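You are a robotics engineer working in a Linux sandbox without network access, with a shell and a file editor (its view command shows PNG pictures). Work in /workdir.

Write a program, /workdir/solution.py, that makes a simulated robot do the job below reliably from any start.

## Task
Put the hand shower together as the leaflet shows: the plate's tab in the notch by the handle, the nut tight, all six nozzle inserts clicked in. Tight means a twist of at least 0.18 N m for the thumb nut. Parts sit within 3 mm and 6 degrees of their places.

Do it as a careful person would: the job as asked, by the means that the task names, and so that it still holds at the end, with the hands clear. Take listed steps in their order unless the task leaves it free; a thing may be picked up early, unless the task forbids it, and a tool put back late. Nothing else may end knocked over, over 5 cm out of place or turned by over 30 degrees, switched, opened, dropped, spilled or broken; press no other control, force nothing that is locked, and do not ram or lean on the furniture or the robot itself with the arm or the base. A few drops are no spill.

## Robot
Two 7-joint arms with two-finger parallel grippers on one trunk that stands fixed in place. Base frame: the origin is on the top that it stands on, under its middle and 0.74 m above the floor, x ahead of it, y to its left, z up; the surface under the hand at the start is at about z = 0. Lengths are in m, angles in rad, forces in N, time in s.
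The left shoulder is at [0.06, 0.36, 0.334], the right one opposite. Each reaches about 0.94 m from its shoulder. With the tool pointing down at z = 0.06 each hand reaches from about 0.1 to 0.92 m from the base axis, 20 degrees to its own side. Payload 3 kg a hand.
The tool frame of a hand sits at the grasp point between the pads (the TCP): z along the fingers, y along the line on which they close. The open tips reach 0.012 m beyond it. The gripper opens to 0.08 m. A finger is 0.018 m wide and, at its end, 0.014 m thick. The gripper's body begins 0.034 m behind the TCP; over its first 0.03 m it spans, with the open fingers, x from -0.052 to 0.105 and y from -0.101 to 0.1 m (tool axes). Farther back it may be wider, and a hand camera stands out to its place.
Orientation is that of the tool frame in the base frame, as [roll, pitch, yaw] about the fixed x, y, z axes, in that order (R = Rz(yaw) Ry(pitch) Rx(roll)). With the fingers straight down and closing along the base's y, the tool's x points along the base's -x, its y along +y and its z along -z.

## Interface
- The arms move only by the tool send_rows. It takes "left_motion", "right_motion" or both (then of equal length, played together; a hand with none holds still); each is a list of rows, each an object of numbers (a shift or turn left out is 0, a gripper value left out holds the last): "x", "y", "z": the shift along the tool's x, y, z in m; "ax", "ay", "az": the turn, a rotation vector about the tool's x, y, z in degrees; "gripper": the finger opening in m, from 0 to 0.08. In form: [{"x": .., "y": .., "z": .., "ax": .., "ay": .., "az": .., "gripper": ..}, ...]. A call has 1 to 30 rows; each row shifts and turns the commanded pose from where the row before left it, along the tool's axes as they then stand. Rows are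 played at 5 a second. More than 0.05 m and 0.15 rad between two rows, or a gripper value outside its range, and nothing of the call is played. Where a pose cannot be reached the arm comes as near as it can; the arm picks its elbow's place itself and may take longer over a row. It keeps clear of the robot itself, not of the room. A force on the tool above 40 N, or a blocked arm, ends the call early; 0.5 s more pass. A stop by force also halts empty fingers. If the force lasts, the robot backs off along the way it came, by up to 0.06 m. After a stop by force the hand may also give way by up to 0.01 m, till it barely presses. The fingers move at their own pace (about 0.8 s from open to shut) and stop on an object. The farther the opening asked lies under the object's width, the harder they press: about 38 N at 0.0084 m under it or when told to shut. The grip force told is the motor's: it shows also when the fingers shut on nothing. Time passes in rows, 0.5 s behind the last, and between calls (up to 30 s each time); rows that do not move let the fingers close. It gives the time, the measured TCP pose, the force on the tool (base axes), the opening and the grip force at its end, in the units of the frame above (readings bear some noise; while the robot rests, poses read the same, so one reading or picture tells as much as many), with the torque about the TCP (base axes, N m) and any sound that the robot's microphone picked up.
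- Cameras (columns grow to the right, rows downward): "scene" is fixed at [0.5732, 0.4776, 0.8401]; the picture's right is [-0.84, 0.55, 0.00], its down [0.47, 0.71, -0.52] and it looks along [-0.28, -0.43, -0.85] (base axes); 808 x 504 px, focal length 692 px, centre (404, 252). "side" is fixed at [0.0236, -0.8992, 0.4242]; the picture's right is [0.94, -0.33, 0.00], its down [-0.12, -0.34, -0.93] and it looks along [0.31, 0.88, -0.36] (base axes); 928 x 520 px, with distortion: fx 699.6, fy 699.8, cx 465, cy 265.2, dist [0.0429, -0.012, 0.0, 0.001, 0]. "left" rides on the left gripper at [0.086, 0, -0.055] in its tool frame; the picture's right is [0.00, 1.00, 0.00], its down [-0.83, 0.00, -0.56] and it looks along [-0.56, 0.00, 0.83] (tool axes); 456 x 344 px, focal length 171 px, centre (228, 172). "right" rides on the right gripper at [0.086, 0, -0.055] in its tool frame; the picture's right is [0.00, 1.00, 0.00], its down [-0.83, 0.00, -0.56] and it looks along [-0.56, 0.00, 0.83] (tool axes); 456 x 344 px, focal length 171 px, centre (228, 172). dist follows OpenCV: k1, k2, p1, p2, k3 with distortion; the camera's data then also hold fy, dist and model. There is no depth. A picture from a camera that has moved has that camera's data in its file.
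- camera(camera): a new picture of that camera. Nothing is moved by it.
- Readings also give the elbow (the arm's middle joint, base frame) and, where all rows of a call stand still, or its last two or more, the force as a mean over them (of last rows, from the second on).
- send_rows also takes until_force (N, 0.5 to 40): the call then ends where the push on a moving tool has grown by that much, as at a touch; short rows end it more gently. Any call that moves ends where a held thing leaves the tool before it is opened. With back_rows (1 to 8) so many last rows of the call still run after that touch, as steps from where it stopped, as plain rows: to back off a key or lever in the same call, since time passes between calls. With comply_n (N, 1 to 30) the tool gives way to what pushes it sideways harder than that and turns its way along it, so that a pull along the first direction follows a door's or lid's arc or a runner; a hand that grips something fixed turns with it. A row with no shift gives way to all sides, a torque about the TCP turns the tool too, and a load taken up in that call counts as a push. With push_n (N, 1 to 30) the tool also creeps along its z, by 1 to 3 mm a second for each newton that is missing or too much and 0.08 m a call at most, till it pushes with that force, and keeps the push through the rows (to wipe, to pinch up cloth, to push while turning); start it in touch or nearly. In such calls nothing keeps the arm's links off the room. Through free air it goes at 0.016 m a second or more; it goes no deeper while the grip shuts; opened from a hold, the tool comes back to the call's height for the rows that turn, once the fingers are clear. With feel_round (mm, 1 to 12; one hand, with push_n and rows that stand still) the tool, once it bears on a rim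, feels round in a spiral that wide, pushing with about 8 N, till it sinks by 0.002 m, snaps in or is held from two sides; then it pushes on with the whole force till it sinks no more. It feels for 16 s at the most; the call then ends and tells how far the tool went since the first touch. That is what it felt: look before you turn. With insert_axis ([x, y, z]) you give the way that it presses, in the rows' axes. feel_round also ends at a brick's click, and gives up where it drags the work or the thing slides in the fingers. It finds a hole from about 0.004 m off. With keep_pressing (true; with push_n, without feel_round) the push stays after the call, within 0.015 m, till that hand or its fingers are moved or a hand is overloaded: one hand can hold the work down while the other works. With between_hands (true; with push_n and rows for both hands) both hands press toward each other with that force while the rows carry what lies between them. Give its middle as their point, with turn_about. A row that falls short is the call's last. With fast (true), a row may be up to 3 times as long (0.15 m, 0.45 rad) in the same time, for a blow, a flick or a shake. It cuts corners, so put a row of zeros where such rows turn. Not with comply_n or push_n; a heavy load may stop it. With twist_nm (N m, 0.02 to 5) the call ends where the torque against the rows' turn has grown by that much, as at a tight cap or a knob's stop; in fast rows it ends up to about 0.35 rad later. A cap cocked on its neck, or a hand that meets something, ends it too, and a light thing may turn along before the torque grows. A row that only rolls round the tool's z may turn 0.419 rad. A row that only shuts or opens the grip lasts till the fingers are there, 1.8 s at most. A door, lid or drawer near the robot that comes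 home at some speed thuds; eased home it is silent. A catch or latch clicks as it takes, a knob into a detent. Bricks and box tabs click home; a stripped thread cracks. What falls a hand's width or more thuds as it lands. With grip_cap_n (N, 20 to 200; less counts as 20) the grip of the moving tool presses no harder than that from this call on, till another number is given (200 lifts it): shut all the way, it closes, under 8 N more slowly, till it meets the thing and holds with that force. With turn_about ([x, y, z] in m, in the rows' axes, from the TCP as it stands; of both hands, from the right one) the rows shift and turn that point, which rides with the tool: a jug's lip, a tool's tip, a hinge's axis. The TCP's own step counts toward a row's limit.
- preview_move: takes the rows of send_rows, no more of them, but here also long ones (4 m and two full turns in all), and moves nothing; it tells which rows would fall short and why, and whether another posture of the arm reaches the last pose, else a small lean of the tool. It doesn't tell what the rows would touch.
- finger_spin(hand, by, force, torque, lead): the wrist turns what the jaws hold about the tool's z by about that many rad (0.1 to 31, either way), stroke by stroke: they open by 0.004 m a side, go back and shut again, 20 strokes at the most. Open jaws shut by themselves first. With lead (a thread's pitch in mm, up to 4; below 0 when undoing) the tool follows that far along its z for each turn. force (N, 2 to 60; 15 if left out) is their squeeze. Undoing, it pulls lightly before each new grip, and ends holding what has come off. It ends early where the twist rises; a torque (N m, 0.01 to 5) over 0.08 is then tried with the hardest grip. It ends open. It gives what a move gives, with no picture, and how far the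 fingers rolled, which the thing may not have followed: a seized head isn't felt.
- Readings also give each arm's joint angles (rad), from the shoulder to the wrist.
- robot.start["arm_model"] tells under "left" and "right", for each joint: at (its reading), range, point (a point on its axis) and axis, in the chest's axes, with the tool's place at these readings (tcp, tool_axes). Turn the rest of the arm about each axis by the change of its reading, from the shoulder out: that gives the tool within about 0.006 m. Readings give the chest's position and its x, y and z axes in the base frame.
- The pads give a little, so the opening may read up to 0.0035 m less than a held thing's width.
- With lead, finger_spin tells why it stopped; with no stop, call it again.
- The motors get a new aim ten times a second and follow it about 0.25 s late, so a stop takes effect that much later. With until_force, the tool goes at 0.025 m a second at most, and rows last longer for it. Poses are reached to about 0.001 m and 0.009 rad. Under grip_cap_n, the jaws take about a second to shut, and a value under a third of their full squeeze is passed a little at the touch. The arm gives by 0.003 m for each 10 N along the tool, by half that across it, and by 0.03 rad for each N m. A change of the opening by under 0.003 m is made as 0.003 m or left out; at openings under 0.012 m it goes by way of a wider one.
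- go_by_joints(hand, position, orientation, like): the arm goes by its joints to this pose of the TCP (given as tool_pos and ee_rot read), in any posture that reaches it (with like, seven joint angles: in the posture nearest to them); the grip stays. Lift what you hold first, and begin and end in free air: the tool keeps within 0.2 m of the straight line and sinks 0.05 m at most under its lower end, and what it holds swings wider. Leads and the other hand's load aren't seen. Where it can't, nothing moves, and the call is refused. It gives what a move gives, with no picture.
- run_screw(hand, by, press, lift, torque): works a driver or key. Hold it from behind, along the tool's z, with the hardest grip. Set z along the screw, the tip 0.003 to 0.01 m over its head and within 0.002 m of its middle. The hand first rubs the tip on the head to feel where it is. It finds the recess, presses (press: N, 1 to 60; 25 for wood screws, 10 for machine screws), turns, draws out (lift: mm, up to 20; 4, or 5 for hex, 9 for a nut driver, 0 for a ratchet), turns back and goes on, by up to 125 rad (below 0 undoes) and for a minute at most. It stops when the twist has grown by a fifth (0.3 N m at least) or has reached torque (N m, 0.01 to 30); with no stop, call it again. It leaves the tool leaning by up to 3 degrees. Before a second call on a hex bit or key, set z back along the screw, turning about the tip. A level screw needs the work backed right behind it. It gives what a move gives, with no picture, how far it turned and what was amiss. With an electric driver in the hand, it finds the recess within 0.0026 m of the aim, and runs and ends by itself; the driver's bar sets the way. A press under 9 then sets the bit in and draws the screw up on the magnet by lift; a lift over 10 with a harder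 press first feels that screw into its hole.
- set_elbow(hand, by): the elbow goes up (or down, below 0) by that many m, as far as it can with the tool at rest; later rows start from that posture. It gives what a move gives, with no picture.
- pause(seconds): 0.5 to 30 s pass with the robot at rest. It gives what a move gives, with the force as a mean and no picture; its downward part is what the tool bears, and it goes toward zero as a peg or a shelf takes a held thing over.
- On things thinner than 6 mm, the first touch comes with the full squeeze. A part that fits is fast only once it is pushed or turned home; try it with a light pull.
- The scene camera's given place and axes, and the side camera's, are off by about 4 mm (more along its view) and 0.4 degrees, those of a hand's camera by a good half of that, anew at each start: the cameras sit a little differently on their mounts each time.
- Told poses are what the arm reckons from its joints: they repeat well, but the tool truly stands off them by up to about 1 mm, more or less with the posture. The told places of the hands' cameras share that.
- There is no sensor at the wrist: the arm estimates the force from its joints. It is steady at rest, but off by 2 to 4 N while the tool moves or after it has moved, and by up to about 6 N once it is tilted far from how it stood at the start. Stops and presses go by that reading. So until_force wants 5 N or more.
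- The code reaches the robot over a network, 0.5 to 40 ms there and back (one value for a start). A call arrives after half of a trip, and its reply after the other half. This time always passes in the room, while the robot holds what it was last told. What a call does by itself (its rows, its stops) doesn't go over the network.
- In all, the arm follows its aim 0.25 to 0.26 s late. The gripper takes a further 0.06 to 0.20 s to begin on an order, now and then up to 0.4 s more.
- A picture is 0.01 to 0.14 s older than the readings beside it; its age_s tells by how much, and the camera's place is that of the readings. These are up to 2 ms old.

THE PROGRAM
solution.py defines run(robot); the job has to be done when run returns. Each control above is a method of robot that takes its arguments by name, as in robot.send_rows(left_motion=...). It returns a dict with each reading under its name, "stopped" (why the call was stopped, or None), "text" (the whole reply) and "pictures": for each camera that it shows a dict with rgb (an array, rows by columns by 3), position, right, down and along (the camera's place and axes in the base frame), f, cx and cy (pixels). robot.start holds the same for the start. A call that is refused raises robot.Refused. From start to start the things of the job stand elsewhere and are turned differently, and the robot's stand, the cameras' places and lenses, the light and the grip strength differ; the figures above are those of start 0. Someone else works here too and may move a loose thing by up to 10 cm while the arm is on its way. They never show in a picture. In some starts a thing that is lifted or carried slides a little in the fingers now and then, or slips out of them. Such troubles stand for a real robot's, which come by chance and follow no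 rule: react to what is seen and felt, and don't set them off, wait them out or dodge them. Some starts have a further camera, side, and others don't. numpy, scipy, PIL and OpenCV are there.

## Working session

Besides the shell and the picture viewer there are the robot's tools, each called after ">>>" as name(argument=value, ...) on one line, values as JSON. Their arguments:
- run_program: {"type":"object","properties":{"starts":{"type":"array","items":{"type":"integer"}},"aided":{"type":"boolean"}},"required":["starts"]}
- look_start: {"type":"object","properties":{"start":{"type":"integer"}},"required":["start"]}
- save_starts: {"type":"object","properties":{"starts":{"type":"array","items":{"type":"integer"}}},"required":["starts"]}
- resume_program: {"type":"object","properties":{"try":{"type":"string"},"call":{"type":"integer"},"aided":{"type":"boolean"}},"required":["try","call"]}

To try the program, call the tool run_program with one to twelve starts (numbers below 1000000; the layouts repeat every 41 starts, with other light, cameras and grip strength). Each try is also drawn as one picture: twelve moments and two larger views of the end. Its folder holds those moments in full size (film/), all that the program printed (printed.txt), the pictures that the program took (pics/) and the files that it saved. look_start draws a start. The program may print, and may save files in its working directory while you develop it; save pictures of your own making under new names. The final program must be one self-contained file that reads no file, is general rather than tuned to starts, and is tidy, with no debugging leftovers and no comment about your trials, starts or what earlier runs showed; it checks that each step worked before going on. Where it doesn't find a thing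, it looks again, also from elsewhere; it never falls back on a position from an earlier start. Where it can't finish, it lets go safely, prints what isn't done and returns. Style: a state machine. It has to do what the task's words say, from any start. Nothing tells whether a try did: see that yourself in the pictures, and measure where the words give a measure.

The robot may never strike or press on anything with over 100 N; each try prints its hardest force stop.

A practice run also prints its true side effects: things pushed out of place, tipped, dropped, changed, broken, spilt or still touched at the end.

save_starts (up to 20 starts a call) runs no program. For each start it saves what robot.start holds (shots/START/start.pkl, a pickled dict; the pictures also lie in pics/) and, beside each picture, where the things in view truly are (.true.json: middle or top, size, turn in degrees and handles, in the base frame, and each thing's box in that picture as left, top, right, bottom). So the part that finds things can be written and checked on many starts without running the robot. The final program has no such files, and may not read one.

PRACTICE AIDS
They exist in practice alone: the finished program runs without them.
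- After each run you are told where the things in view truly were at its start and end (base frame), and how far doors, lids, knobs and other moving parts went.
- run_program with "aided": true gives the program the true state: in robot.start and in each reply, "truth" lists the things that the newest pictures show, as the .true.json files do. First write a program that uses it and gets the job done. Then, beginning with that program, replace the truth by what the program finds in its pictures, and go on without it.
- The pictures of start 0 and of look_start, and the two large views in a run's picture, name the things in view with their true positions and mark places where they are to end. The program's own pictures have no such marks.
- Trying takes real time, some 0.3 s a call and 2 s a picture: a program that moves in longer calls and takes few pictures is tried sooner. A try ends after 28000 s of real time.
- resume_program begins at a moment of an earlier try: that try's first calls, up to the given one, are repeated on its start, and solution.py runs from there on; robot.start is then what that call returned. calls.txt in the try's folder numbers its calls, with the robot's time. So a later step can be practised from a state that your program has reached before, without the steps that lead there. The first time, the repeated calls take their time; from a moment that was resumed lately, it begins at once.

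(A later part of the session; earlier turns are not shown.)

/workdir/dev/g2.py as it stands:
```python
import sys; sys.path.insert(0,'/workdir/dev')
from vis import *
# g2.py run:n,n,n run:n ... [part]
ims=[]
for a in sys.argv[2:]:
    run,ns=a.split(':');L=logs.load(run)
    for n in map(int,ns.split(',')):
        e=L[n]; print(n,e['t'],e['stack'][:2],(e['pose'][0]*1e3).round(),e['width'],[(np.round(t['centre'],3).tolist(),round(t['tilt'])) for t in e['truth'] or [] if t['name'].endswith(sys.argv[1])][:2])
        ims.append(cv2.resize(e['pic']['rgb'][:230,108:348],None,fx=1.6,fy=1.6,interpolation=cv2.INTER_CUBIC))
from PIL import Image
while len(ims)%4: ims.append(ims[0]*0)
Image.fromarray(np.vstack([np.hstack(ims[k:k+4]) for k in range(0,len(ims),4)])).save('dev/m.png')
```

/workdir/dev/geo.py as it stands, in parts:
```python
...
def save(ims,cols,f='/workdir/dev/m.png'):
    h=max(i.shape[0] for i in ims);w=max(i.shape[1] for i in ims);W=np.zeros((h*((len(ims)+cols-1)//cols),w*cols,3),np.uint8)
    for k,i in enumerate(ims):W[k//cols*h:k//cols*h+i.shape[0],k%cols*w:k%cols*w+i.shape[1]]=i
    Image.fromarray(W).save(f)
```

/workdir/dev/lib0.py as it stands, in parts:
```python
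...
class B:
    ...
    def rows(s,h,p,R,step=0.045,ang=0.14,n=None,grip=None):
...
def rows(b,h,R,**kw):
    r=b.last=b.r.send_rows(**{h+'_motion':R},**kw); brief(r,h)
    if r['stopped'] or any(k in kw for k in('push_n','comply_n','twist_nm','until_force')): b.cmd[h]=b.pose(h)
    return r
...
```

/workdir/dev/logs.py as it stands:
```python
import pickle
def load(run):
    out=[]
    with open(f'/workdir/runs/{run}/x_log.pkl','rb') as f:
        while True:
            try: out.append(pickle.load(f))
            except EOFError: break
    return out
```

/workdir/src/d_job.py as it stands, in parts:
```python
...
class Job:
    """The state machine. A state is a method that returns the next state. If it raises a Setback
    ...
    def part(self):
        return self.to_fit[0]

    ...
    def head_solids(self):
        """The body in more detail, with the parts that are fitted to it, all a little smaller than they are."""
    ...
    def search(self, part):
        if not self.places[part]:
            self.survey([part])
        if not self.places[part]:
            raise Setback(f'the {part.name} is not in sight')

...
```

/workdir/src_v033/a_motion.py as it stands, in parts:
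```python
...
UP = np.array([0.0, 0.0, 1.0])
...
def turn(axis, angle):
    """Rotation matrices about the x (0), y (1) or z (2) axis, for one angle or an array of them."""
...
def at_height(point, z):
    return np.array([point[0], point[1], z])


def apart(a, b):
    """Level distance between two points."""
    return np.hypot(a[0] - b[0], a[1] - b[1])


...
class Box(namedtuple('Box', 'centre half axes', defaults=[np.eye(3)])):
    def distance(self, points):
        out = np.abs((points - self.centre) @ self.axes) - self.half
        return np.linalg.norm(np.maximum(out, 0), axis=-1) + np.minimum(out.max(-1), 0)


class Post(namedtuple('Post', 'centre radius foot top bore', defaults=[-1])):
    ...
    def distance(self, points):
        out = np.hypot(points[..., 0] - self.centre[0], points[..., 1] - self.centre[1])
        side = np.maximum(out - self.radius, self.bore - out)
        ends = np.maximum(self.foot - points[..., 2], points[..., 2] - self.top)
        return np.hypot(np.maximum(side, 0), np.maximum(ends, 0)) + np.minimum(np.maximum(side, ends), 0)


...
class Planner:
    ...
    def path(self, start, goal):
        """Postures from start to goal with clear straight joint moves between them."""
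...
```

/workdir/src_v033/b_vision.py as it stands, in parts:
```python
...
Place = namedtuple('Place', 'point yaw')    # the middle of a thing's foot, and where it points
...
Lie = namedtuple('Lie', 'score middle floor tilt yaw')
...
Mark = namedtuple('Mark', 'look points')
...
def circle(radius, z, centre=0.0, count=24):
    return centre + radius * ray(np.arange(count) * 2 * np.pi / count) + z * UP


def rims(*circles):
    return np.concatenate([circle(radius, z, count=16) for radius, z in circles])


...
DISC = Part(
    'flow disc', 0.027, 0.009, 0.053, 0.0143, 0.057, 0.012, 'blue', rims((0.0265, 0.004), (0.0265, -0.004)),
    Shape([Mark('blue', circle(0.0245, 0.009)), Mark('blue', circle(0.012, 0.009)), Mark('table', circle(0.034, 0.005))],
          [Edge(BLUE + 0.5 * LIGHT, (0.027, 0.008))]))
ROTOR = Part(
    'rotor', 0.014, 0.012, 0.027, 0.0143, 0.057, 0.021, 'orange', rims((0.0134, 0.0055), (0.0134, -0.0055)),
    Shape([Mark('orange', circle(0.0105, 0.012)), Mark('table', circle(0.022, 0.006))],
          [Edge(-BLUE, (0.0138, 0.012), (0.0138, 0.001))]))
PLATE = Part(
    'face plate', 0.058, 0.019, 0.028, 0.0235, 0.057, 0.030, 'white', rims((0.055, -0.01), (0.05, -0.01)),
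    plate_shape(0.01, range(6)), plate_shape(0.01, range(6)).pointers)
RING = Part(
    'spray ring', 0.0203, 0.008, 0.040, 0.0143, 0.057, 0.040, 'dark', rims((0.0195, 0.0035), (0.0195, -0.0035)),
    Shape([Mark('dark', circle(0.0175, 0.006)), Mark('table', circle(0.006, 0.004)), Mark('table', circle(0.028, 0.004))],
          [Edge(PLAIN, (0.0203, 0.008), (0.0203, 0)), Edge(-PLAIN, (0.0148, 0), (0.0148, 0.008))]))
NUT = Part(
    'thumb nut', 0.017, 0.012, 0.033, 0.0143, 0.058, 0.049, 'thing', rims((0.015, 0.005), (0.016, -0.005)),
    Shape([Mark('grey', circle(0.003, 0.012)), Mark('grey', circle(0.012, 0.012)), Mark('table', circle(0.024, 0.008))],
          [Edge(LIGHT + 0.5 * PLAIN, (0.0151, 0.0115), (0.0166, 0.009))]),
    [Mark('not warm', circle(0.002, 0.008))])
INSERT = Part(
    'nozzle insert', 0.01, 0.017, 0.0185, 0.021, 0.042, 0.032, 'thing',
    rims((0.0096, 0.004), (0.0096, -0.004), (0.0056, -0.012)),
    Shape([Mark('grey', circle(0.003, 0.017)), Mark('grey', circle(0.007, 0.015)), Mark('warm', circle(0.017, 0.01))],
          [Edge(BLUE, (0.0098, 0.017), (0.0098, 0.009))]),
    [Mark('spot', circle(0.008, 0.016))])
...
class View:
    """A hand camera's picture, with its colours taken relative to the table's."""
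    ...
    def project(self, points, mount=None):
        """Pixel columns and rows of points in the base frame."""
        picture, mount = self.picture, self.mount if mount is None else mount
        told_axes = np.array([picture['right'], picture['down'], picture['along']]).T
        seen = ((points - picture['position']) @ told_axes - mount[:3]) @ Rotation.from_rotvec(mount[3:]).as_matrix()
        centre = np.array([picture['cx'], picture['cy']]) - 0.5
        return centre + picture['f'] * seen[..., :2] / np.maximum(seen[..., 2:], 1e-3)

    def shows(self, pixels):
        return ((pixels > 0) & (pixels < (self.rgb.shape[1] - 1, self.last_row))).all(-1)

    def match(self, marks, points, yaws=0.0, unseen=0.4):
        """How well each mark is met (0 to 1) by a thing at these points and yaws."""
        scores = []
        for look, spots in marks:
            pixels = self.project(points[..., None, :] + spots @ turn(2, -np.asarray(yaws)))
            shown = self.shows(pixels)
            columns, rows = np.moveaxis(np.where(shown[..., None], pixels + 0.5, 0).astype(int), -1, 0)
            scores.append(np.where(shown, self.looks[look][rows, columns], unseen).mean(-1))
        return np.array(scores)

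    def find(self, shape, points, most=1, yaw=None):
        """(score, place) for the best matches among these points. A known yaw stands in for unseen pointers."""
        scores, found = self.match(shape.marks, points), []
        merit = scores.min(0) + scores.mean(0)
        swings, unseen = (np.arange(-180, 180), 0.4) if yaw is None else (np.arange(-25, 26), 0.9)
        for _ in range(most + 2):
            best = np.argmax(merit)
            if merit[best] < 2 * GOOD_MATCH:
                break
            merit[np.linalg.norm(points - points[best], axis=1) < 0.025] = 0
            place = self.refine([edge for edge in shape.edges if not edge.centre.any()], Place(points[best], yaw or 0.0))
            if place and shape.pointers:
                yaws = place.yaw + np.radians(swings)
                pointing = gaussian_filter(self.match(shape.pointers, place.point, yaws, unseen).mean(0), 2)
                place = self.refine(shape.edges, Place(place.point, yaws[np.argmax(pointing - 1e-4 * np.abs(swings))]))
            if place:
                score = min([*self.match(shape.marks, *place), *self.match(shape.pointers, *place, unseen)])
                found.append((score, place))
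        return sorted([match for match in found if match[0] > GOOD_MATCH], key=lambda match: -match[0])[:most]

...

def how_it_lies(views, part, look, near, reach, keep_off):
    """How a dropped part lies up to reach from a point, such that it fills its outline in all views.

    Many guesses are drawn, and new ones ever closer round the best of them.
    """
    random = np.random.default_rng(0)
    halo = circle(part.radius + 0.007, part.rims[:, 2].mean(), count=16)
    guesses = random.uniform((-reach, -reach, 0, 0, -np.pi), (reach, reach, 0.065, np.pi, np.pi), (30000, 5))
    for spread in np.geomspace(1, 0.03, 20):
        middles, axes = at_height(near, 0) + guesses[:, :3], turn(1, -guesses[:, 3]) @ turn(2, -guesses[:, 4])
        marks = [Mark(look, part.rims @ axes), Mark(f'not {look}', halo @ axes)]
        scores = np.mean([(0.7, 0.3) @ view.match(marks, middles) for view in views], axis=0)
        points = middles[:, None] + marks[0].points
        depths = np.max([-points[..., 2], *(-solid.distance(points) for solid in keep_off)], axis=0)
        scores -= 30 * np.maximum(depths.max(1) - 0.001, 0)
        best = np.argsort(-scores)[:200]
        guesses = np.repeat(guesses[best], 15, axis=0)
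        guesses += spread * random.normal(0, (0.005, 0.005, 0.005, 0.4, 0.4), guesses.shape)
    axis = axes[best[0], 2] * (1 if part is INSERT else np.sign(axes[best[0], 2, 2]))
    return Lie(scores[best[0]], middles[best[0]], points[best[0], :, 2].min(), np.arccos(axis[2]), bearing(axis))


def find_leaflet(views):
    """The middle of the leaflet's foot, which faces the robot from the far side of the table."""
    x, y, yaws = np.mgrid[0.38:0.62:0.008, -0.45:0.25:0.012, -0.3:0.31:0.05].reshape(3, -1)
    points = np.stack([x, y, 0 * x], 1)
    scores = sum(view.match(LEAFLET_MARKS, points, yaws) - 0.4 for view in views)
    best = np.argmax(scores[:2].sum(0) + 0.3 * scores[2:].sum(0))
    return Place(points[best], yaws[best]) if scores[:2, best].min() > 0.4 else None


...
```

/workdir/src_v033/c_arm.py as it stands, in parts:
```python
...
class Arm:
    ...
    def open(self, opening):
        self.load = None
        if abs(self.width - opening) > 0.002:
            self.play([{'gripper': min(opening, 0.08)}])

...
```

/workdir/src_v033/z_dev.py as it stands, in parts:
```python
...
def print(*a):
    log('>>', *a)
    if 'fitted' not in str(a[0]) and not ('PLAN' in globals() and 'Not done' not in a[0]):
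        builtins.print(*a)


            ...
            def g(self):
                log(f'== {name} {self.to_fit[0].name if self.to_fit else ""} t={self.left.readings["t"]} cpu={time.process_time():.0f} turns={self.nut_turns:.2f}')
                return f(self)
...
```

```bash
cd /workdir; python - <<'E'
import re
p='src/b_vision.py'; s=open(p).read()
s=s.replace("""                yaws = place.yaw + np.radians(swings)
                pointing""","""                yaws = (yaw or 0.0) + np.radians(swings)
                pointing""")
a=s.index('def how_it_lies'); b=s.index('def find_leaflet')
s=s[:a]+'''def how_it_lies(views, part, look, near, reach, solids):
    """How a dropped part lies up to reach from a point, such that it fills its outline in all views
    and rests on the table or the solids. Many guesses are drawn, and new ones ever closer round the best.
    """
    random = np.random.default_rng(0)
    halo = circle(part.radius + 0.007, part.rims[:, 2].mean(), count=16)
    steepest = np.pi if part is INSERT else np.pi / 2    # other outlines hardly tell top from bottom
    guesses = random.uniform((-reach, -reach, 0, 0, -np.pi), (reach, reach, 0.065, steepest, np.pi), (30000, 5))
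    for spread in np.geomspace(1, 0.03, 20):
        middles, tilts, yaws = at_height(near, 0) + guesses[:, :3], np.clip(guesses[:, 3], 0, steepest), guesses[:, 4]
        axes = turn(1, -tilts) @ turn(2, -yaws)
        marks = [Mark(look, part.rims @ axes), Mark(f'not {look}', halo @ axes)]
        scores = np.mean([(0.7, 0.3) @ view.match(marks, middles) for view in views], axis=0)
        points = middles[:, None] + marks[0].points
        gaps = np.min([points[..., 2], *(solid.distance(points) for solid in solids)], axis=(0, 2))
        scores -= 30 * np.maximum(np.abs(gaps - 0.0005) - 0.001, 0) + ASLANT * np.abs(np.sin(2 * tilts))
        best = np.argsort(-scores)[:200]
        guesses = np.repeat(guesses[best], 15, axis=0)
        guesses += spread * random.normal(0, (0.005, 0.005, 0.005, 0.4, 0.4), guesses.shape)
    return Lie(*(values[best[0]] for values in (scores, middles, points[..., 2].min(1), tilts, yaws)))


ASLANT = 0.03


def find_board(inserts):
    """The board in which these inserts stand in two rows."""
    centre, (along, across), angle = cv2.minAreaRect(np.float32([place.point[:2] for place in inserts]))
    return Box(at_height(centre, 0), (0.082, 0.046, 0.014), turn(2, np.radians(angle + 90 * (along < across))))


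'''+s[b:]
s=s.replace("'white', rims((0.055, -0.01), (0.05, -0.01)),","'white', rims((0.055, -0.006), (0.05, -0.006), (0.03, -0.016)),")
open(p,'w').write(s)
E
cat > dev/h4.py <<'E'
import sys,os,pickle,glob; sys.path.insert(0,'/workdir/dev')
os.environ['OMP_NUM_THREADS']='1'
import logs,time
exec(compile(''.join(open(f'/workdir/src/{f}.py').read() for f in ('a_motion','b_vision','c_arm','d_job')),'sol','exec'))
np.set_printoptions(precision=2,suppress=True,linewidth=200)
PARTS={p.name:p for p in(DISC,ROTOR,PLATE,RING,NUT,INSERT)}
ALL=[DISC, ROTOR, PLATE, RING, NUT] + [INSERT] * 6
def collect(runs):
    C=[]
    for run in runs:
        L=logs.load(run); G=[]; last=None
        ins={tuple(np.round(t['centre'],3)) for e in L if e['left']>=7 for t in e['truth'] or [] if t['name']=='nozzle insert'}
        ins=list(ins) or list({tuple(np.round(t['centre'],3)) for e in L for t in e['truth'] or [] if t['name']=='nozzle insert' and abs(t['centre'][2]-.015)<.001})
        for e in L+[None]:
            ok=e and e['stack'][:2]==['looks_at','find_stray']
            if G and (not ok or len(G)==4):
                c=np.mean([g['pose'][0] for g in G],0); name=G[0]['part']
                ts=sorted([t for g in G for t in g['truth'] or [] if t['name']==name],key=lambda t:apart(t['centre'],c))
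                if ts and len(G)>1 and apart(ts[0]['centre'],c)<.08:
                    t=ts[0]; key=(tuple(np.round(t['centre'],2)),round(t['tilt']/10))
                    if key!=last: C.append((run,G,t,c,ins))
                    last=key
                G=[]
            if ok: G.append(e)
    return C
def one(case):
    run,G,t,c,ins=case; e=G[0]; part=PARTS[e['part']]
    J=Job.__new__(Job); J.head=Place(*e['head']); J.to_fit=ALL[-e['left']:]; J.empty_holes=e['empty']; J.board=find_board([Place(np.array(p),0) for p in ins]) if len(ins)>3 else None
    S=J.head_solids()+([J.board] if J.board else [])
    V=[View(g['pic'],g['mount']) for g in G]
    tc=np.array(t['centre']); onhead=apart(tc,J.head.point)<.07
    near,reach=(J.head.point,.075) if onhead and e['pose'][0][2]>.12 else (tc+[.006,-.005,0],.03)
    look='spot' if part.look=='thing' and apart(tc,J.head.point)<.055 else part.look
    t0=time.time(); lie=how_it_lies(V,part,look,near,reach,S)
    axis=turn(2,lie.yaw)@turn(1,lie.tilt)@UP
    mid=lie.middle+axis*{INSERT:-.004,PLATE:-.0065}.get(part,0)
    return f"{run} {e['n']:3d}+{len(G)} {part.name:13s} head {apart(tc,J.head.point)*1e3:4.0f} z {tc[2]*1e3:3.0f} tilt {t['tilt']:3.0f} | {lie.score:.2f} tilt {np.degrees(lie.tilt):3.0f} floor {lie.floor*1e3:4.1f} off {((tc-mid)*1e3).round(1)} {time.time()-t0:.0f}s"
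if __name__=='__main__':
    from multiprocessing import Pool
    pat=sys.argv[1]
    if len(sys.argv)>2: ASLANT=float(sys.argv[2])
    C=collect(sorted(os.path.basename(r) for r in glob.glob('/workdir/runs/'+pat) if os.path.exists(r+'/x_log.pkl')))
    with Pool(os.cpu_count()) as P:
        for r in P.imap(one,C): print(r,flush=True)
E
nproc; python dev/h4.py '02[78]*'; python dev/h4.py '033*'
```

```text
2
028_start9   7+4 nozzle insert head  351 z   9 tilt 180 | 0.88 tilt 180 floor -0.3 off [0.8 0.2 1.3] 3s
028_start9  11+4 nozzle insert head  135 z   9 tilt  60 | 0.90 tilt 170 floor  1.2 off [-1.   1.6 -1.7] 3s
028_start9  19+4 nozzle insert head  142 z   9 tilt  60 | 0.89 tilt 168 floor  0.4 off [-0.   1.9 -1.3] 3s
028_start9  23+4 nozzle insert head  134 z  10 tilt  90 | 0.86 tilt 174 floor  1.4 off [-0.9  2.3 -0.4] 3s
028_start9  27+4 nozzle insert head  141 z  10 tilt  90 | 0.85 tilt 170 floor  1.4 off [ 2.1  1.9 -0.9] 3s
028_start9  31+4 nozzle insert head  137 z  10 tilt  90 | 0.85 tilt 179 floor  1.4 off [2.9 2.2 0.4] 3s
028_start9  40+4 nozzle insert head  166 z   9 tilt   0 | 0.90 tilt   0 floor  1.5 off [ 1.4  0.3 -0.5] 3s
028_start9  64+4 nozzle insert head  751 z   9 tilt  60 | 0.85 tilt 180 floor  0.7 off [-0.1  0.3  0.3] 3s
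028_start9  68+4 nozzle insert head  131 z   9 tilt   0 | 0.90 tilt   0 floor  1.3 off [ 1.8  0.6 -0.3] 3s
028_start9  82+4 nozzle insert head  247 z   9 tilt   0 | 0.86 tilt 158 floor  1.5 off [ 1.1  0.2 -3.5] 3s
028_start9  86+4 nozzle insert head  130 z   9 tilt   0 | 0.91 tilt   0 floor  1.1 off [ 1.1  1.3 -0.1] 3s
028_start9 100+4 nozzle insert head  574 z   9 tilt 178 | 0.52 tilt 180 floor -0.4 off [ -0.1 -30.1   1.4] 3s
028_start9 108+4 nozzle insert head  544 z   9 tilt 180 | 0.86 tilt 180 floor -0.5 off [0.3 0.3 1.5] 3s
028_start9 118+4 nozzle insert head  376 z   9 tilt 180 | 0.87 tilt 180 floor -0.2 off [0.2 0.7 1.2] 3s
028_start9 122+4 nozzle insert head  131 z   9 tilt  60 | 0.89 tilt 180 floor  1.5 off [ 0.7  1.  -0.5] 3s
028_start9 130+4 nozzle insert head  130 z   9 tilt   0 | 0.92 tilt   0 floor  1.2 off [ 1.   1.4 -0.2] 3s
028_start9 145+4 nozzle insert head  511 z  23 tilt 180 | 0.90 tilt 180 floor 13.8 off [ 1.3 -0.2  1.2] 3s
028_start9 154+4 nozzle insert head  501 z  24 tilt 136 | 0.88 tilt   0 floor 14.5 off [1.  1.8 1.5] 3s
028_start9 158+4 nozzle insert head  138 z   9 tilt 180 | 0.89 tilt 180 floor -0.4 off [1.2 0.2 1.4] 3s
028_start9 162+4 nozzle insert head  142 z   9 tilt  60 | 0.89 tilt 176 floor  0.8 off [ 0.5  1.3 -0.6] 3s
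028_start9 170+4 nozzle insert head  156 z  10 tilt  90 | 0.83 tilt 165 floor  0.1 off [ 0.5  1.2 -0.4] 3s
028_start9 174+4 nozzle insert head  142 z   9 tilt   0 | 0.89 tilt   0 floor  1.0 off [ 1.3  1.2 -0. ] 3s
028_start9 188+4 nozzle insert head  120 z   9 tilt  60 | 0.86 tilt 176 floor  1.0 off [ 2.2  0.7 -0.7] 3s
028_start9 195+4 nozzle insert head  152 z   9 tilt 180 | 0.88 tilt 180 floor -0.4 off [1.3 0.5 1.4] 3s
028_start9 199+4 nozzle insert head  140 z   9 tilt  60 | 0.89 tilt 180 floor  1.3 off [ 0.6  2.1 -0.3] 3s
028_start9 203+4 nozzle insert head  151 z  10 tilt  90 | 0.84 tilt   0 floor  0.8 off [0.9 1.5 1.2] 3s
028_start9 207+4 nozzle insert head  141 z   9 tilt   0 | 0.89 tilt   0 floor  1.3 off [ 0.9  0.5 -0.3] 3s
033_start31  20+4 face plate    head  218 z  10 tilt   0 | 1.00 tilt   0 floor -0.3 off [ 1.1 -1.9  0.8] 3s
033_start31  24+4 face plate    head  465 z  10 tilt   0 | 0.99 tilt   0 floor -0.5 off [4.2 1.2 1. ] 3s
033_start31  36+4 face plate    head  466 z  10 tilt   0 | 0.99 tilt   0 floor -0.3 off [0.2 3.6 0.8] 3s
033_start31  40+4 face plate    head  466 z   9 tilt   0 | 0.99 tilt   0 floor -0.5 off [ 1.8  4.4 -0. ] 3s
033_start33  12+4 flow disc     head  144 z   5 tilt   0 | 0.98 tilt   3 floor -0.1 off [ 0.5  0.9 -0.4] 2s
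033_start33  78+4 nozzle insert head  648 z  15 tilt   0 | 0.86 tilt   0 floor 13.4 off [-0.3 -0.3 -6.4] 4s
033_start35  72+4 nozzle insert head  570 z   9 tilt   0 | 0.93 tilt   0 floor  1.4 off [-0.1  1.2 -0.4] 4s
033_start35  88+4 nozzle insert head  126 z   9 tilt   0 | 0.92 tilt   0 floor  0.3 off [-0.8 -0.2  0.7] 4s
033_start35  92+4 nozzle insert head  120 z  10 tilt  90 | 0.85 tilt 178 floor  0.8 off [-2.5  0.4  0.8] 4s
033_start35  96+4 nozzle insert head  127 z   9 tilt   0 | 0.92 tilt   0 floor  0.7 off [-1.5  0.1  0.3] 3s
033_start35 100+4 nozzle insert head  120 z  10 tilt  90 | 0.85 tilt 168 floor  0.6 off [-3.2  0.8 -0.5] 3s
033_start35 104+4 nozzle insert head  128 z  10 tilt  90 | 0.87 tilt 169 floor  1.5 off [-0.1  3.6 -1.2] 3s
033_start35 108+4 nozzle insert head  120 z  10 tilt  90 | 0.87 tilt 170 floor  1.1 off [-1.1  2.5 -0.7] 3s
033_start35 112+4 nozzle insert head  121 z   9 tilt 180 | 0.90 tilt 180 floor -0.3 off [-1.2  0.7  1.3] 4s
033_start35 116+4 nozzle insert head  127 z   9 tilt  60 | 0.91 tilt 180 floor  1.3 off [-1.4  2.  -0.3] 4s
033_start35 120+4 nozzle insert head  130 z  10 tilt  90 | 0.87 tilt 171 floor  1.5 off [-2.3 -1.9 -0.9] 4s
033_start35 124+4 nozzle insert head  122 z   9 tilt  60 | 0.88 tilt 177 floor  1.3 off [-0.2 -0.  -0.8] 4s
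033_start36  21+4 face plate    head  115 z  10 tilt   0 | 0.97 tilt   0 floor -0.5 off [ 1.7 -3.3  1. ] 3s
033_start36  25+4 face plate    head  430 z  10 tilt   0 | 0.99 tilt   0 floor -0.1 off [ 3.  -1.6  0.6] 3s
```

```bash
cd /workdir; sed -n 76,86p src_v029/b_vision.py; sed -n '/^def how_it_lies/,/^def find_leaflet/p' src_v029/b_vision.py; python dev/g2.py insert 028_start9:11,12,13,14,23,24,25,26,154,155,156,157
```

```text
INSERT_FOOT = 0.006     # as the inserts stand in their board
BOARD_TOP = 0.014
STRAY = Part('stray insert', 0.014, 0.02, 0.0185, 0.013, 0.042, 0.032, Shape(
    [Mark('grey', circle(0.003, 0.012)), Mark('thing', circle(0.007, 0.008)), Mark('ground', circle(0.023, 0.008))], []))
# An insert's rims round the middle of its head; and the tilts at which it rests, with that middle's height.
INSERT_RIMS = np.concatenate([circle(0.0096, 0.004), circle(0.0096, -0.004), circle(0.0056, -0.012)])
RESTS = {0: 0.0125, np.pi / 3: 0.011, np.pi / 2: 0.01, np.pi: 0.0045}


def leaflet_box(foot):
    """The leaning leaflet and the space behind it; till it is found, all that it might take up."""
def how_it_lies(views, near):
    """The place and tilt of a stray insert, on the table or the board, that fit its outline in all views."""
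    def fit(tilt, yaw, points):
        marks = [Mark('thing', INSERT_RIMS @ turn(1, -tilt) + RESTS[tilt] * UP), STRAY.shape.marks[-1]]
        scores = np.mean([(0.8, 0.2) @ view.match(marks, points, yaw) for view in views], axis=0)
        return scores.max(), tilt, yaw, points[scores > scores.max() - 0.003].mean(0)

    fits = [fit(tilt, yaw, grid(at_height(near, base), 0.027, 0.003)) for base in (0, BOARD_TOP) for tilt in RESTS
            for yaw in (np.radians(range(0, 360, 10)) if 0 < tilt < np.pi else [0.0])]
    score, tilt, yaw, point = max((fit(tilt, yaw, grid(point, 0.003, 0.0005)) for _, tilt, yaw, point in fits), key=lambda f: f[0])
    return (Place(point, yaw), tilt) if score > 0.75 else None


def find_leaflet(views):
11 505.6 ['looks_at', 'find_stray'] [405. 190.  85.] 0.0348 [([0.396, 0.193, 0.009], 60), ([0.349, -0.43, 0.015], 0)]
12 508.8 ['looks_at', 'find_stray'] [401. 195.  85.] 0.0348 [([0.396, 0.193, 0.009], 60), ([0.349, -0.43, 0.015], 0)]
13 515.0 ['looks_at', 'find_stray'] [399. 185.  86.] 0.0348 [([0.396, 0.193, 0.009], 60), ([0.349, -0.43, 0.015], 0)]
14 516.1 ['looks_at', 'find_stray'] [400. 186.  85.] 0.0348 [([0.396, 0.193, 0.009], 60), ([0.349, -0.43, 0.015], 0)]
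23 597.1 ['looks_at', 'find_stray'] [404. 194.  85.] 0.0344 [([0.401, 0.185, 0.01], 90), ([0.349, -0.43, 0.015], 0)]
24 598.7 ['looks_at', 'find_stray'] [400. 195.  85.] 0.0344 [([0.401, 0.185, 0.01], 90), ([0.349, -0.43, 0.015], 0)]
25 606.1 ['looks_at', 'find_stray'] [399. 185.  85.] 0.0344 [([0.401, 0.185, 0.01], 90), ([0.349, -0.43, 0.015], 0)]
26 607.2 ['looks_at', 'find_stray'] [400. 186.  86.] 0.0344 [([0.401, 0.185, 0.01], 90), ([0.349, -0.43, 0.015], 0)]
154 1396.5 ['looks_at', 'find_stray'] [ 406. -370.   85.] 0.034 [([0.309, 0.082, 0.041], 0), ([0.332, 0.113, 0.041], 0)]
155 1402.2 ['looks_at', 'find_stray'] [ 399. -365.   85.] 0.034 [([0.309, 0.082, 0.041], 0), ([0.332, 0.113, 0.041], 0)]
156 1404.4 ['looks_at', 'find_stray'] [ 396. -369.   85.] 0.034 [([0.309, 0.082, 0.041], 0), ([0.332, 0.113, 0.041], 0)]
157 1410.1 ['looks_at', 'find_stray'] [ 406. -371.   85.] 0.034 [([0.309, 0.082, 0.041], 0), ([0.332, 0.113, 0.041], 0)]
```

View /workdir/dev/m.png

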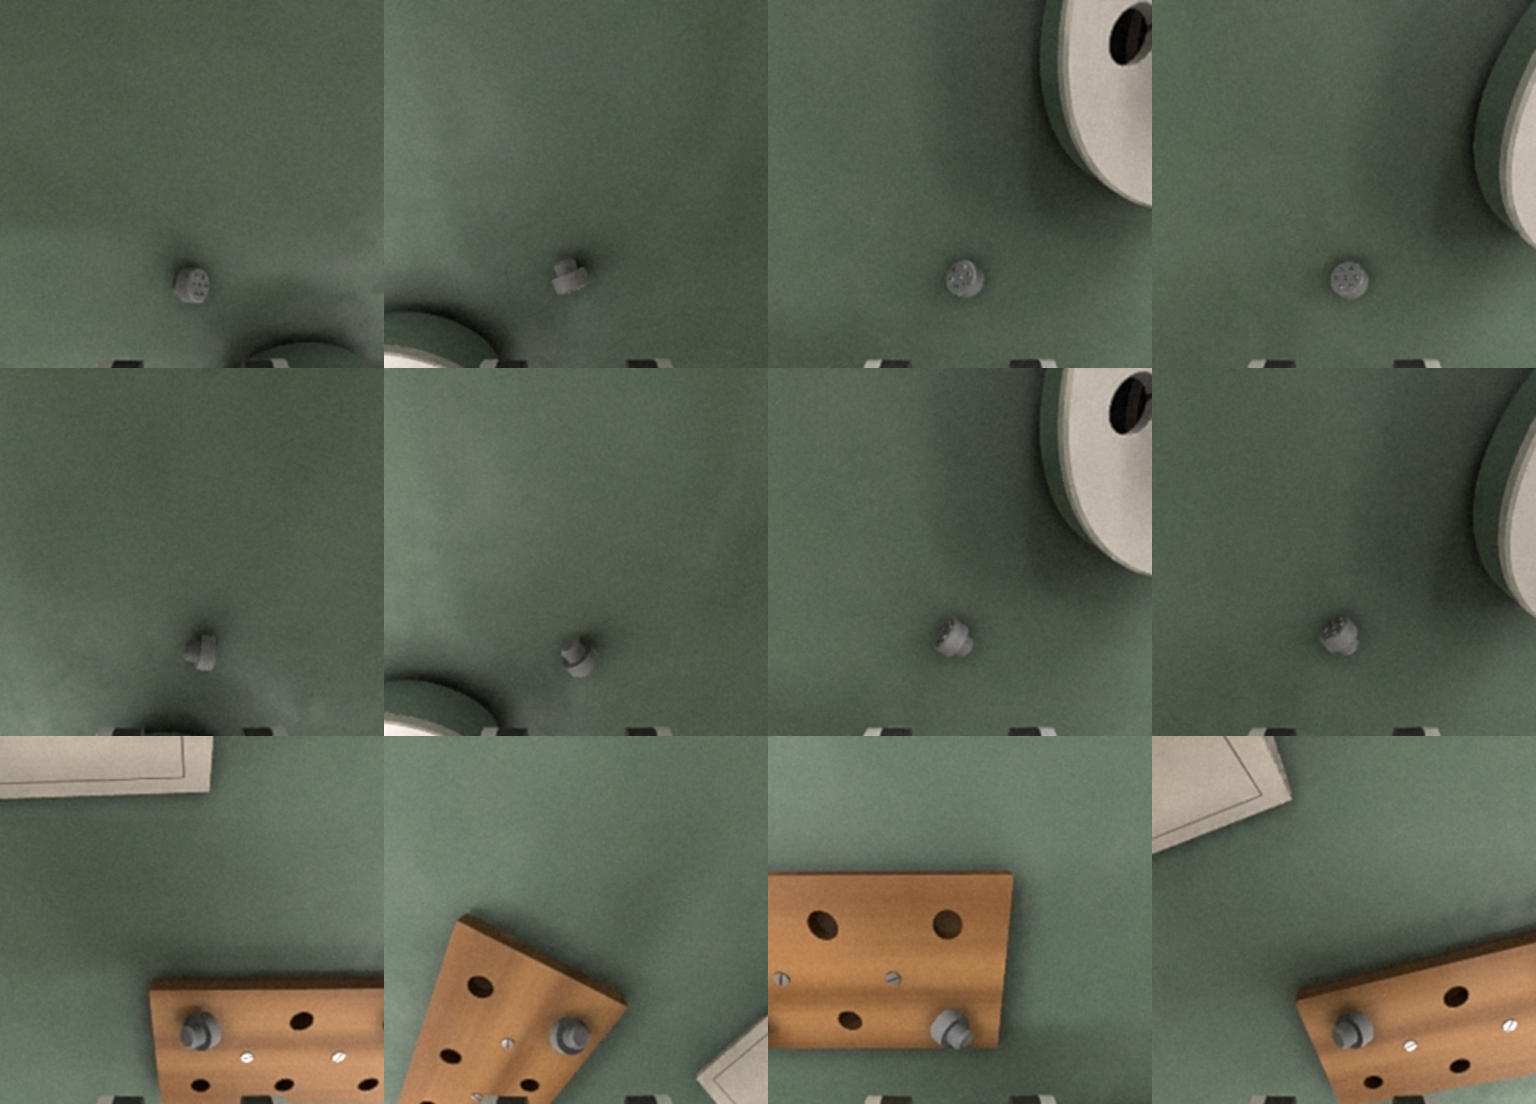

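```bash
cd /workdir; python - <<'E'
p='src/b_vision.py'; s=open(p).read()
a=s.index('    def match(self'); b=s.index('    def find(self')
s=s[:a]+'''    def share(self, look, pixels, unseen=0.4):
        """The share of these pixels that has this look."""
        shown = self.shows(pixels)
        columns, rows = np.moveaxis(np.where(shown[..., None], pixels + 0.5, 0).astype(int), -1, 0)
        return np.where(shown, self.looks[look][rows, columns], unseen).mean(-1)

    def match(self, marks, points, yaws=0.0, unseen=0.4):
        """How well each mark is met (0 to 1) by a thing at these points and yaws."""
        axes = turn(2, -np.asarray(yaws))
        return np.array([self.share(look, self.project(points[..., None, :] + spots @ axes), unseen) for look, spots in marks])

    def fill(self, look, rims):
        """How well a thing with these rims fills a patch of this look (0 to 1), and leaves none of it over."""
        pixels, outward = self.project(rims), circle(1, 0, count=12)[:, :2]
        outermost = np.take_along_axis(pixels, (outward @ np.swapaxes(pixels, -1, -2)).argmax(-1)[..., None], -2)
        return W * self.share(look, pixels) + (1 - W) * self.share(f'not {look}', outermost + OUT * outward)

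'''+s[b:]
a=s.index("    halo = circle(part.radius + 0.007"); b=s.index("ASLANT = ")
s=s[:a]+'''    steepest = np.pi if part is INSERT else np.pi / 2    # other outlines hardly tell top from bottom
    guesses = random.uniform((-reach, -reach, 0, 0, -np.pi), (reach, reach, 0.065, steepest, np.pi), (30000, 5))
    for spread in np.geomspace(1, 0.03, 20):
        middles, tilts, yaws = at_height(near, 0) + guesses[:, :3], np.clip(guesses[:, 3], 0, steepest), guesses[:, 4]
        rims = middles[:, None] + part.rims @ (turn(1, -tilts) @ turn(2, -yaws))
        gaps = np.min([rims[..., 2], *(solid.distance(rims) for solid in solids)], axis=(0, 2))
        scores = np.mean([view.fill(look, rims) for view in views], axis=0)
        scores -= 30 * np.maximum(np.abs(gaps - 0.0005) - 0.001, 0) + ASLANT * np.abs(np.sin(2 * tilts))
        order = np.argsort(-scores)
        kinds = np.round(4 * tilts[order] / steepest)
        guesses = np.repeat(guesses[np.concatenate([order[kinds == kind][:40] for kind in range(5)])], 15, axis=0)
        guesses += spread * random.normal(0, (0.005, 0.005, 0.005, 0.4, 0.4), guesses.shape)
    return Lie(*(values[order[0]] for values in (scores, middles, rims[..., 2].min(1), tilts, yaws)))


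W, OUT = 0.65, 2.5
'''+s[b:]
s=s.replace("ASLANT = 0.03","ASLANT = 0.01")
open(p,'w').write(s)
E
python dev/h4.py '02[78]*'; python dev/h4.py '033*'
```

```text
028_start9   7+4 nozzle insert head  351 z   9 tilt 180 | 0.89 tilt 180 floor -0.5 off [0.8 0.2 1.5] 3s
028_start9  11+4 nozzle insert head  135 z   9 tilt  60 | 0.92 tilt  59 floor -0.0 off [0.4 0.5 0.1] 3s
028_start9  19+4 nozzle insert head  142 z   9 tilt  60 | 0.90 tilt 152 floor -0.2 off [-1.2  3.5 -2.4] 3s
028_start9  23+4 nozzle insert head  134 z  10 tilt  90 | 0.89 tilt 160 floor -0.5 off [-0.2  1.5 -0.4] 3s
028_start9  27+4 nozzle insert head  141 z  10 tilt  90 | 0.88 tilt  95 floor -0.3 off [1.7 1.  0. ] 3s
028_start9  31+4 nozzle insert head  137 z  10 tilt  90 | 0.87 tilt 157 floor -0.3 off [ 2.6  1.4 -0.8] 3s
028_start9  40+4 nozzle insert head  166 z   9 tilt   0 | 0.92 tilt 135 floor  0.5 off [ 1.3  1.2 -4. ] 3s
028_start9  64+4 nozzle insert head  751 z   9 tilt  60 | 0.85 tilt  62 floor  0.2 off [ 1.  -0.3  0.1] 3s
028_start9  68+4 nozzle insert head  131 z   9 tilt   0 | 0.91 tilt   3 floor  0.4 off [1.4 0.3 0.3] 4s
028_start9  82+4 nozzle insert head  247 z   9 tilt   0 | 0.89 tilt 143 floor  0.0 off [ 1.4  0.7 -3.2] 4s
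028_start9  86+4 nozzle insert head  130 z   9 tilt   0 | 0.91 tilt   0 floor  1.0 off [ 1.3  1.3 -0. ] 4s
028_start9 100+4 nozzle insert head  574 z   9 tilt 178 | 0.56 tilt 180 floor  0.3 off [1.  3.1 0.7] 4s
028_start9 108+4 nozzle insert head  544 z   9 tilt 180 | 0.87 tilt 180 floor -0.5 off [0.3 0.3 1.5] 4s
028_start9 118+4 nozzle insert head  376 z   9 tilt 180 | 0.89 tilt 180 floor -0.2 off [0.2 0.7 1.2] 4s
028_start9 122+4 nozzle insert head  131 z   9 tilt  60 | 0.90 tilt  65 floor  0.2 off [1.4 0.1 0.1] 4s
028_start9 130+4 nozzle insert head  130 z   9 tilt   0 | 0.94 tilt   0 floor  1.1 off [ 0.8  1.4 -0.1] 4s
028_start9 145+4 nozzle insert head  511 z  23 tilt 180 | 0.90 tilt 178 floor 13.8 off [0.7 0.1 0.9] 4s
028_start9 154+4 nozzle insert head  501 z  24 tilt 136 | 0.89 tilt   0 floor 14.8 off [1.2 1.8 1.2] 5s
028_start9 158+4 nozzle insert head  138 z   9 tilt 180 | 0.90 tilt 180 floor -0.3 off [1.3 0.1 1.3] 4s
028_start9 162+4 nozzle insert head  142 z   9 tilt  60 | 0.90 tilt 170 floor  1.3 off [ 0.2  2.5 -1.9] 4s
028_start9 170+4 nozzle insert head  156 z  10 tilt  90 | 0.87 tilt  92 floor -0.1 off [ 1.4 -0.1  0.3] 4s
028_start9 174+4 nozzle insert head  142 z   9 tilt   0 | 0.91 tilt   7 floor  0.9 off [ 1.9  1.  -0.5] 3s
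028_start9 188+4 nozzle insert head  120 z   9 tilt  60 | 0.88 tilt  66 floor  0.6 off [ 1.3  0.7 -0.4] 4s
028_start9 195+4 nozzle insert head  152 z   9 tilt 180 | 0.89 tilt 180 floor -0.4 off [1.3 0.6 1.4] 4s
028_start9 199+4 nozzle insert head  140 z   9 tilt  60 | 0.90 tilt  53 floor -0.5 off [0.4 1.3 0.2] 4s
028_start9 203+4 nozzle insert head  151 z  10 tilt  90 | 0.89 tilt  90 floor -0.2 off [1.4 0.9 0.6] 4s
028_start9 207+4 nozzle insert head  141 z   9 tilt   0 | 0.91 tilt 148 floor  0.6 off [ 0.9  0.7 -3.4] 4s
033_start31  20+4 face plate    head  218 z  10 tilt   0 | 0.99 tilt   0 floor  0.1 off [ 1.1 -3.   0.4] 3s
033_start31  24+4 face plate    head  465 z  10 tilt   0 | 0.99 tilt   0 floor -0.4 off [4.1 1.1 0.9] 3s
033_start31  36+4 face plate    head  466 z  10 tilt   0 | 0.99 tilt   0 floor -0.4 off [0.2 4.  0.9] 3s
033_start31  40+4 face plate    head  466 z   9 tilt   0 | 0.99 tilt   0 floor -0.4 off [ 1.9  4.5 -0.1] 3s
033_start33  12+4 flow disc     head  144 z   5 tilt   0 | 0.97 tilt   0 floor  0.8 off [0.4 0.8 0.2] 2s
033_start33  78+4 nozzle insert head  648 z  15 tilt   0 | 0.84 tilt 180 floor 13.5 off [-0.1 -0.3 -6.5] 3s
033_start35  72+4 nozzle insert head  570 z   9 tilt   0 | 0.94 tilt   0 floor  1.3 off [-0.2  1.2 -0.3] 4s
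033_start35  88+4 nozzle insert head  126 z   9 tilt   0 | 0.93 tilt   0 floor  0.9 off [-1.1  0.1  0.1] 3s
033_start35  92+4 nozzle insert head  120 z  10 tilt  90 | 0.89 tilt  89 floor -0.2 off [-2.   0.5  0.6] 3s
033_start35  96+4 nozzle insert head  127 z   9 tilt   0 | 0.92 tilt   0 floor  0.7 off [-1.6  0.2  0.3] 4s
033_start35 100+4 nozzle insert head  120 z  10 tilt  90 | 0.89 tilt  85 floor  0.1 off [-1.9  0.7  0.4] 4s
033_start35 104+4 nozzle insert head  128 z  10 tilt  90 | 0.88 tilt 164 floor  1.2 off [-0.2  2.6 -1.5] 4s
033_start35 108+4 nozzle insert head  120 z  10 tilt  90 | 0.89 tilt 161 floor  0.4 off [-1.   2.  -1.1] 3s
033_start35 112+4 nozzle insert head  121 z   9 tilt 180 | 0.90 tilt 180 floor -0.1 off [-1.2  1.   1.1] 4s
033_start35 116+4 nozzle insert head  127 z   9 tilt  60 | 0.91 tilt  67 floor -0.1 off [-1.2  0.9  0.2] 4s
033_start35 120+4 nozzle insert head  130 z  10 tilt  90 | 0.88 tilt  91 floor  0.0 off [-1.2  0.5  0.3] 4s
033_start35 124+4 nozzle insert head  122 z   9 tilt  60 | 0.90 tilt  66 floor -0.0 off [-1.  -0.   0.3] 4s
033_start36  21+4 face plate    head  115 z  10 tilt   0 | 0.98 tilt   0 floor  0.9 off [ 1.4 -2.9 -0.4] 3s
033_start36  25+4 face plate    head  430 z  10 tilt   0 | 0.99 tilt   0 floor -0.4 off [ 3.  -1.8  0.9] 3s
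```

```bash
cd /workdir; cat > dev/h5.py <<'E'
import sys; sys.path.insert(0,'/workdir/dev')
from vis import *
from PIL import Image
rows=[]
for run,ns in (('028_start9',(19,23,40,82)),('033_start35',(104,))):
  L=logs.load(run)
  for n in ns:
    row=[]
    for e in L[n:n+4]:
        v=View(e['pic'],e['mount']); t=min([t for g in L[n:n+4] for t in g['truth'] if t['name']=='nozzle insert'],key=lambda t:apart(t['centre'],e['pose'][0]))
        c=v.project(np.array(t['centre'])); x,y=np.round(c).astype(int)
        for im in (e['pic']['rgb'][y-20:y+20,x-20:x+20]*1.6,np.dstack([v.looks['thing'][y-20:y+20,x-20:x+20]*255]*3)):
            im=cv2.resize(np.clip(im,0,255).astype(np.uint8),None,fx=4.5,fy=4.5,interpolation=cv2.INTER_NEAREST)
            cv2.circle(im,tuple(np.round((c-(x-20,y-20)+.5)*4.5).astype(int)),2,(255,0,0),-1); row.append(im)
    rows.append(np.hstack(row))
Image.fromarray(np.vstack(rows)).save('dev/m.png')
E
python dev/h5.py
```

```text
(no output)
```

View /workdir/dev/m.png

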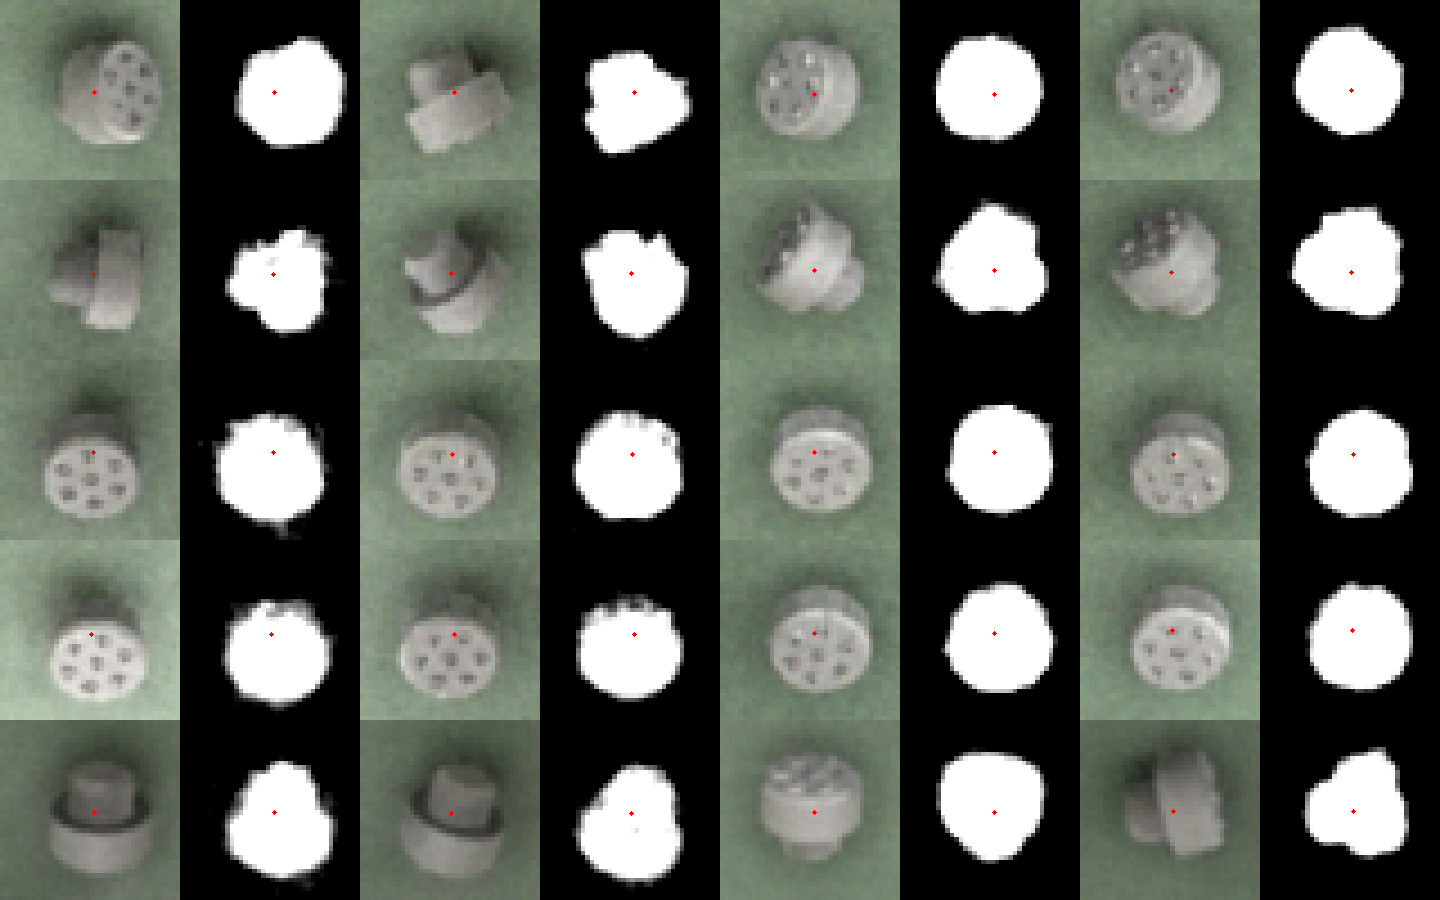

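```bash
cd /workdir; python - <<'E'
p='src/b_vision.py'; s=open(p).read()
s=s.replace("""    steepest = np.pi if part is INSERT else np.pi / 2    # other outlines hardly tell top from bottom
    guesses = random.uniform((-reach, -reach, 0, 0, -np.pi), (reach, reach, 0.065, steepest, np.pi), (30000, 5))
""","""    rests = np.radians([0, 60, 90, 180] if part is INSERT else [0, 90])     # other outlines don't tell top from bottom
    steepest = rests[-1]
    guesses = random.uniform((-reach, -reach, 0, 0, -np.pi), (reach, reach, 0.065, steepest, np.pi), (30000, 5))
""")
s=s.replace("""        scores -= 30 * np.maximum(np.abs(gaps - 0.0005) - 0.001, 0) + ASLANT * np.abs(np.sin(2 * tilts))
""","""        scores -= 30 * np.maximum(np.abs(gaps - 0.0003) - TOL, 0)
        scores -= np.minimum(0.2 * np.abs(tilts[:, None] - rests).min(1), ASLANT)
""")
s=s.replace("W, OUT = 0.65, 2.5","W, OUT, TOL = 0.65, 2.5, 0.001")
open(p,'w').write(s)
E
cat > dev/h6.py <<'E'
exec(open('/workdir/dev/h4.py').read().split("if __name__")[0])
import re
from multiprocessing import Pool
C=[c for c in collect(['028_start9','033_start35']) if c[2]['tilt'] not in (136,178)]
for W,OUT,TOL,ASLANT in eval(sys.argv[1]):
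    with Pool(2) as P: R=P.map(one,C)
    bad=[];offs=[];sc=[]
    for c,r in zip(C,R):
        m=re.search(r'\| ([\d.]+) tilt +(\d+).*\[(.*)\]',r); t=float(m[2])
        sc.append(float(m[1]))
        if abs(t-c[2]['tilt'])>16: bad.append((c[1][0]['n'],c[2]['tilt'],t))
        else: offs.append(np.array(m[3].split(),float))
    print(W,OUT,TOL,ASLANT,len(C),'bad',bad,'score',min(sc),max(sc),flush=True)
E
python dev/h6.py "[(.65,2.5,.0005,.03),(.65,1.5,.0005,.03),(.5,1.5,.0005,.03),(.75,1.5,.001,.04),(.65,1.0,.001,.03)]"
```

```text
0.65 2.5 0.0005 0.03 36 bad [(23, 90, 59.0), (40, 0, 134.0), (82, 0, 142.0), (104, 90, 60.0)] score 0.86 0.93
0.65 1.5 0.0005 0.03 36 bad [(23, 90, 60.0), (82, 0, 145.0)] score 0.84 0.92
0.5 1.5 0.0005 0.03 36 bad [(23, 90, 58.0)] score 0.87 0.94
0.75 1.5 0.001 0.04 36 bad [(23, 90, 60.0), (82, 0, 147.0), (104, 90, 59.0)] score 0.82 0.91
0.65 1.0 0.001 0.03 36 bad [(23, 90, 60.0)] score 0.82 0.88
```

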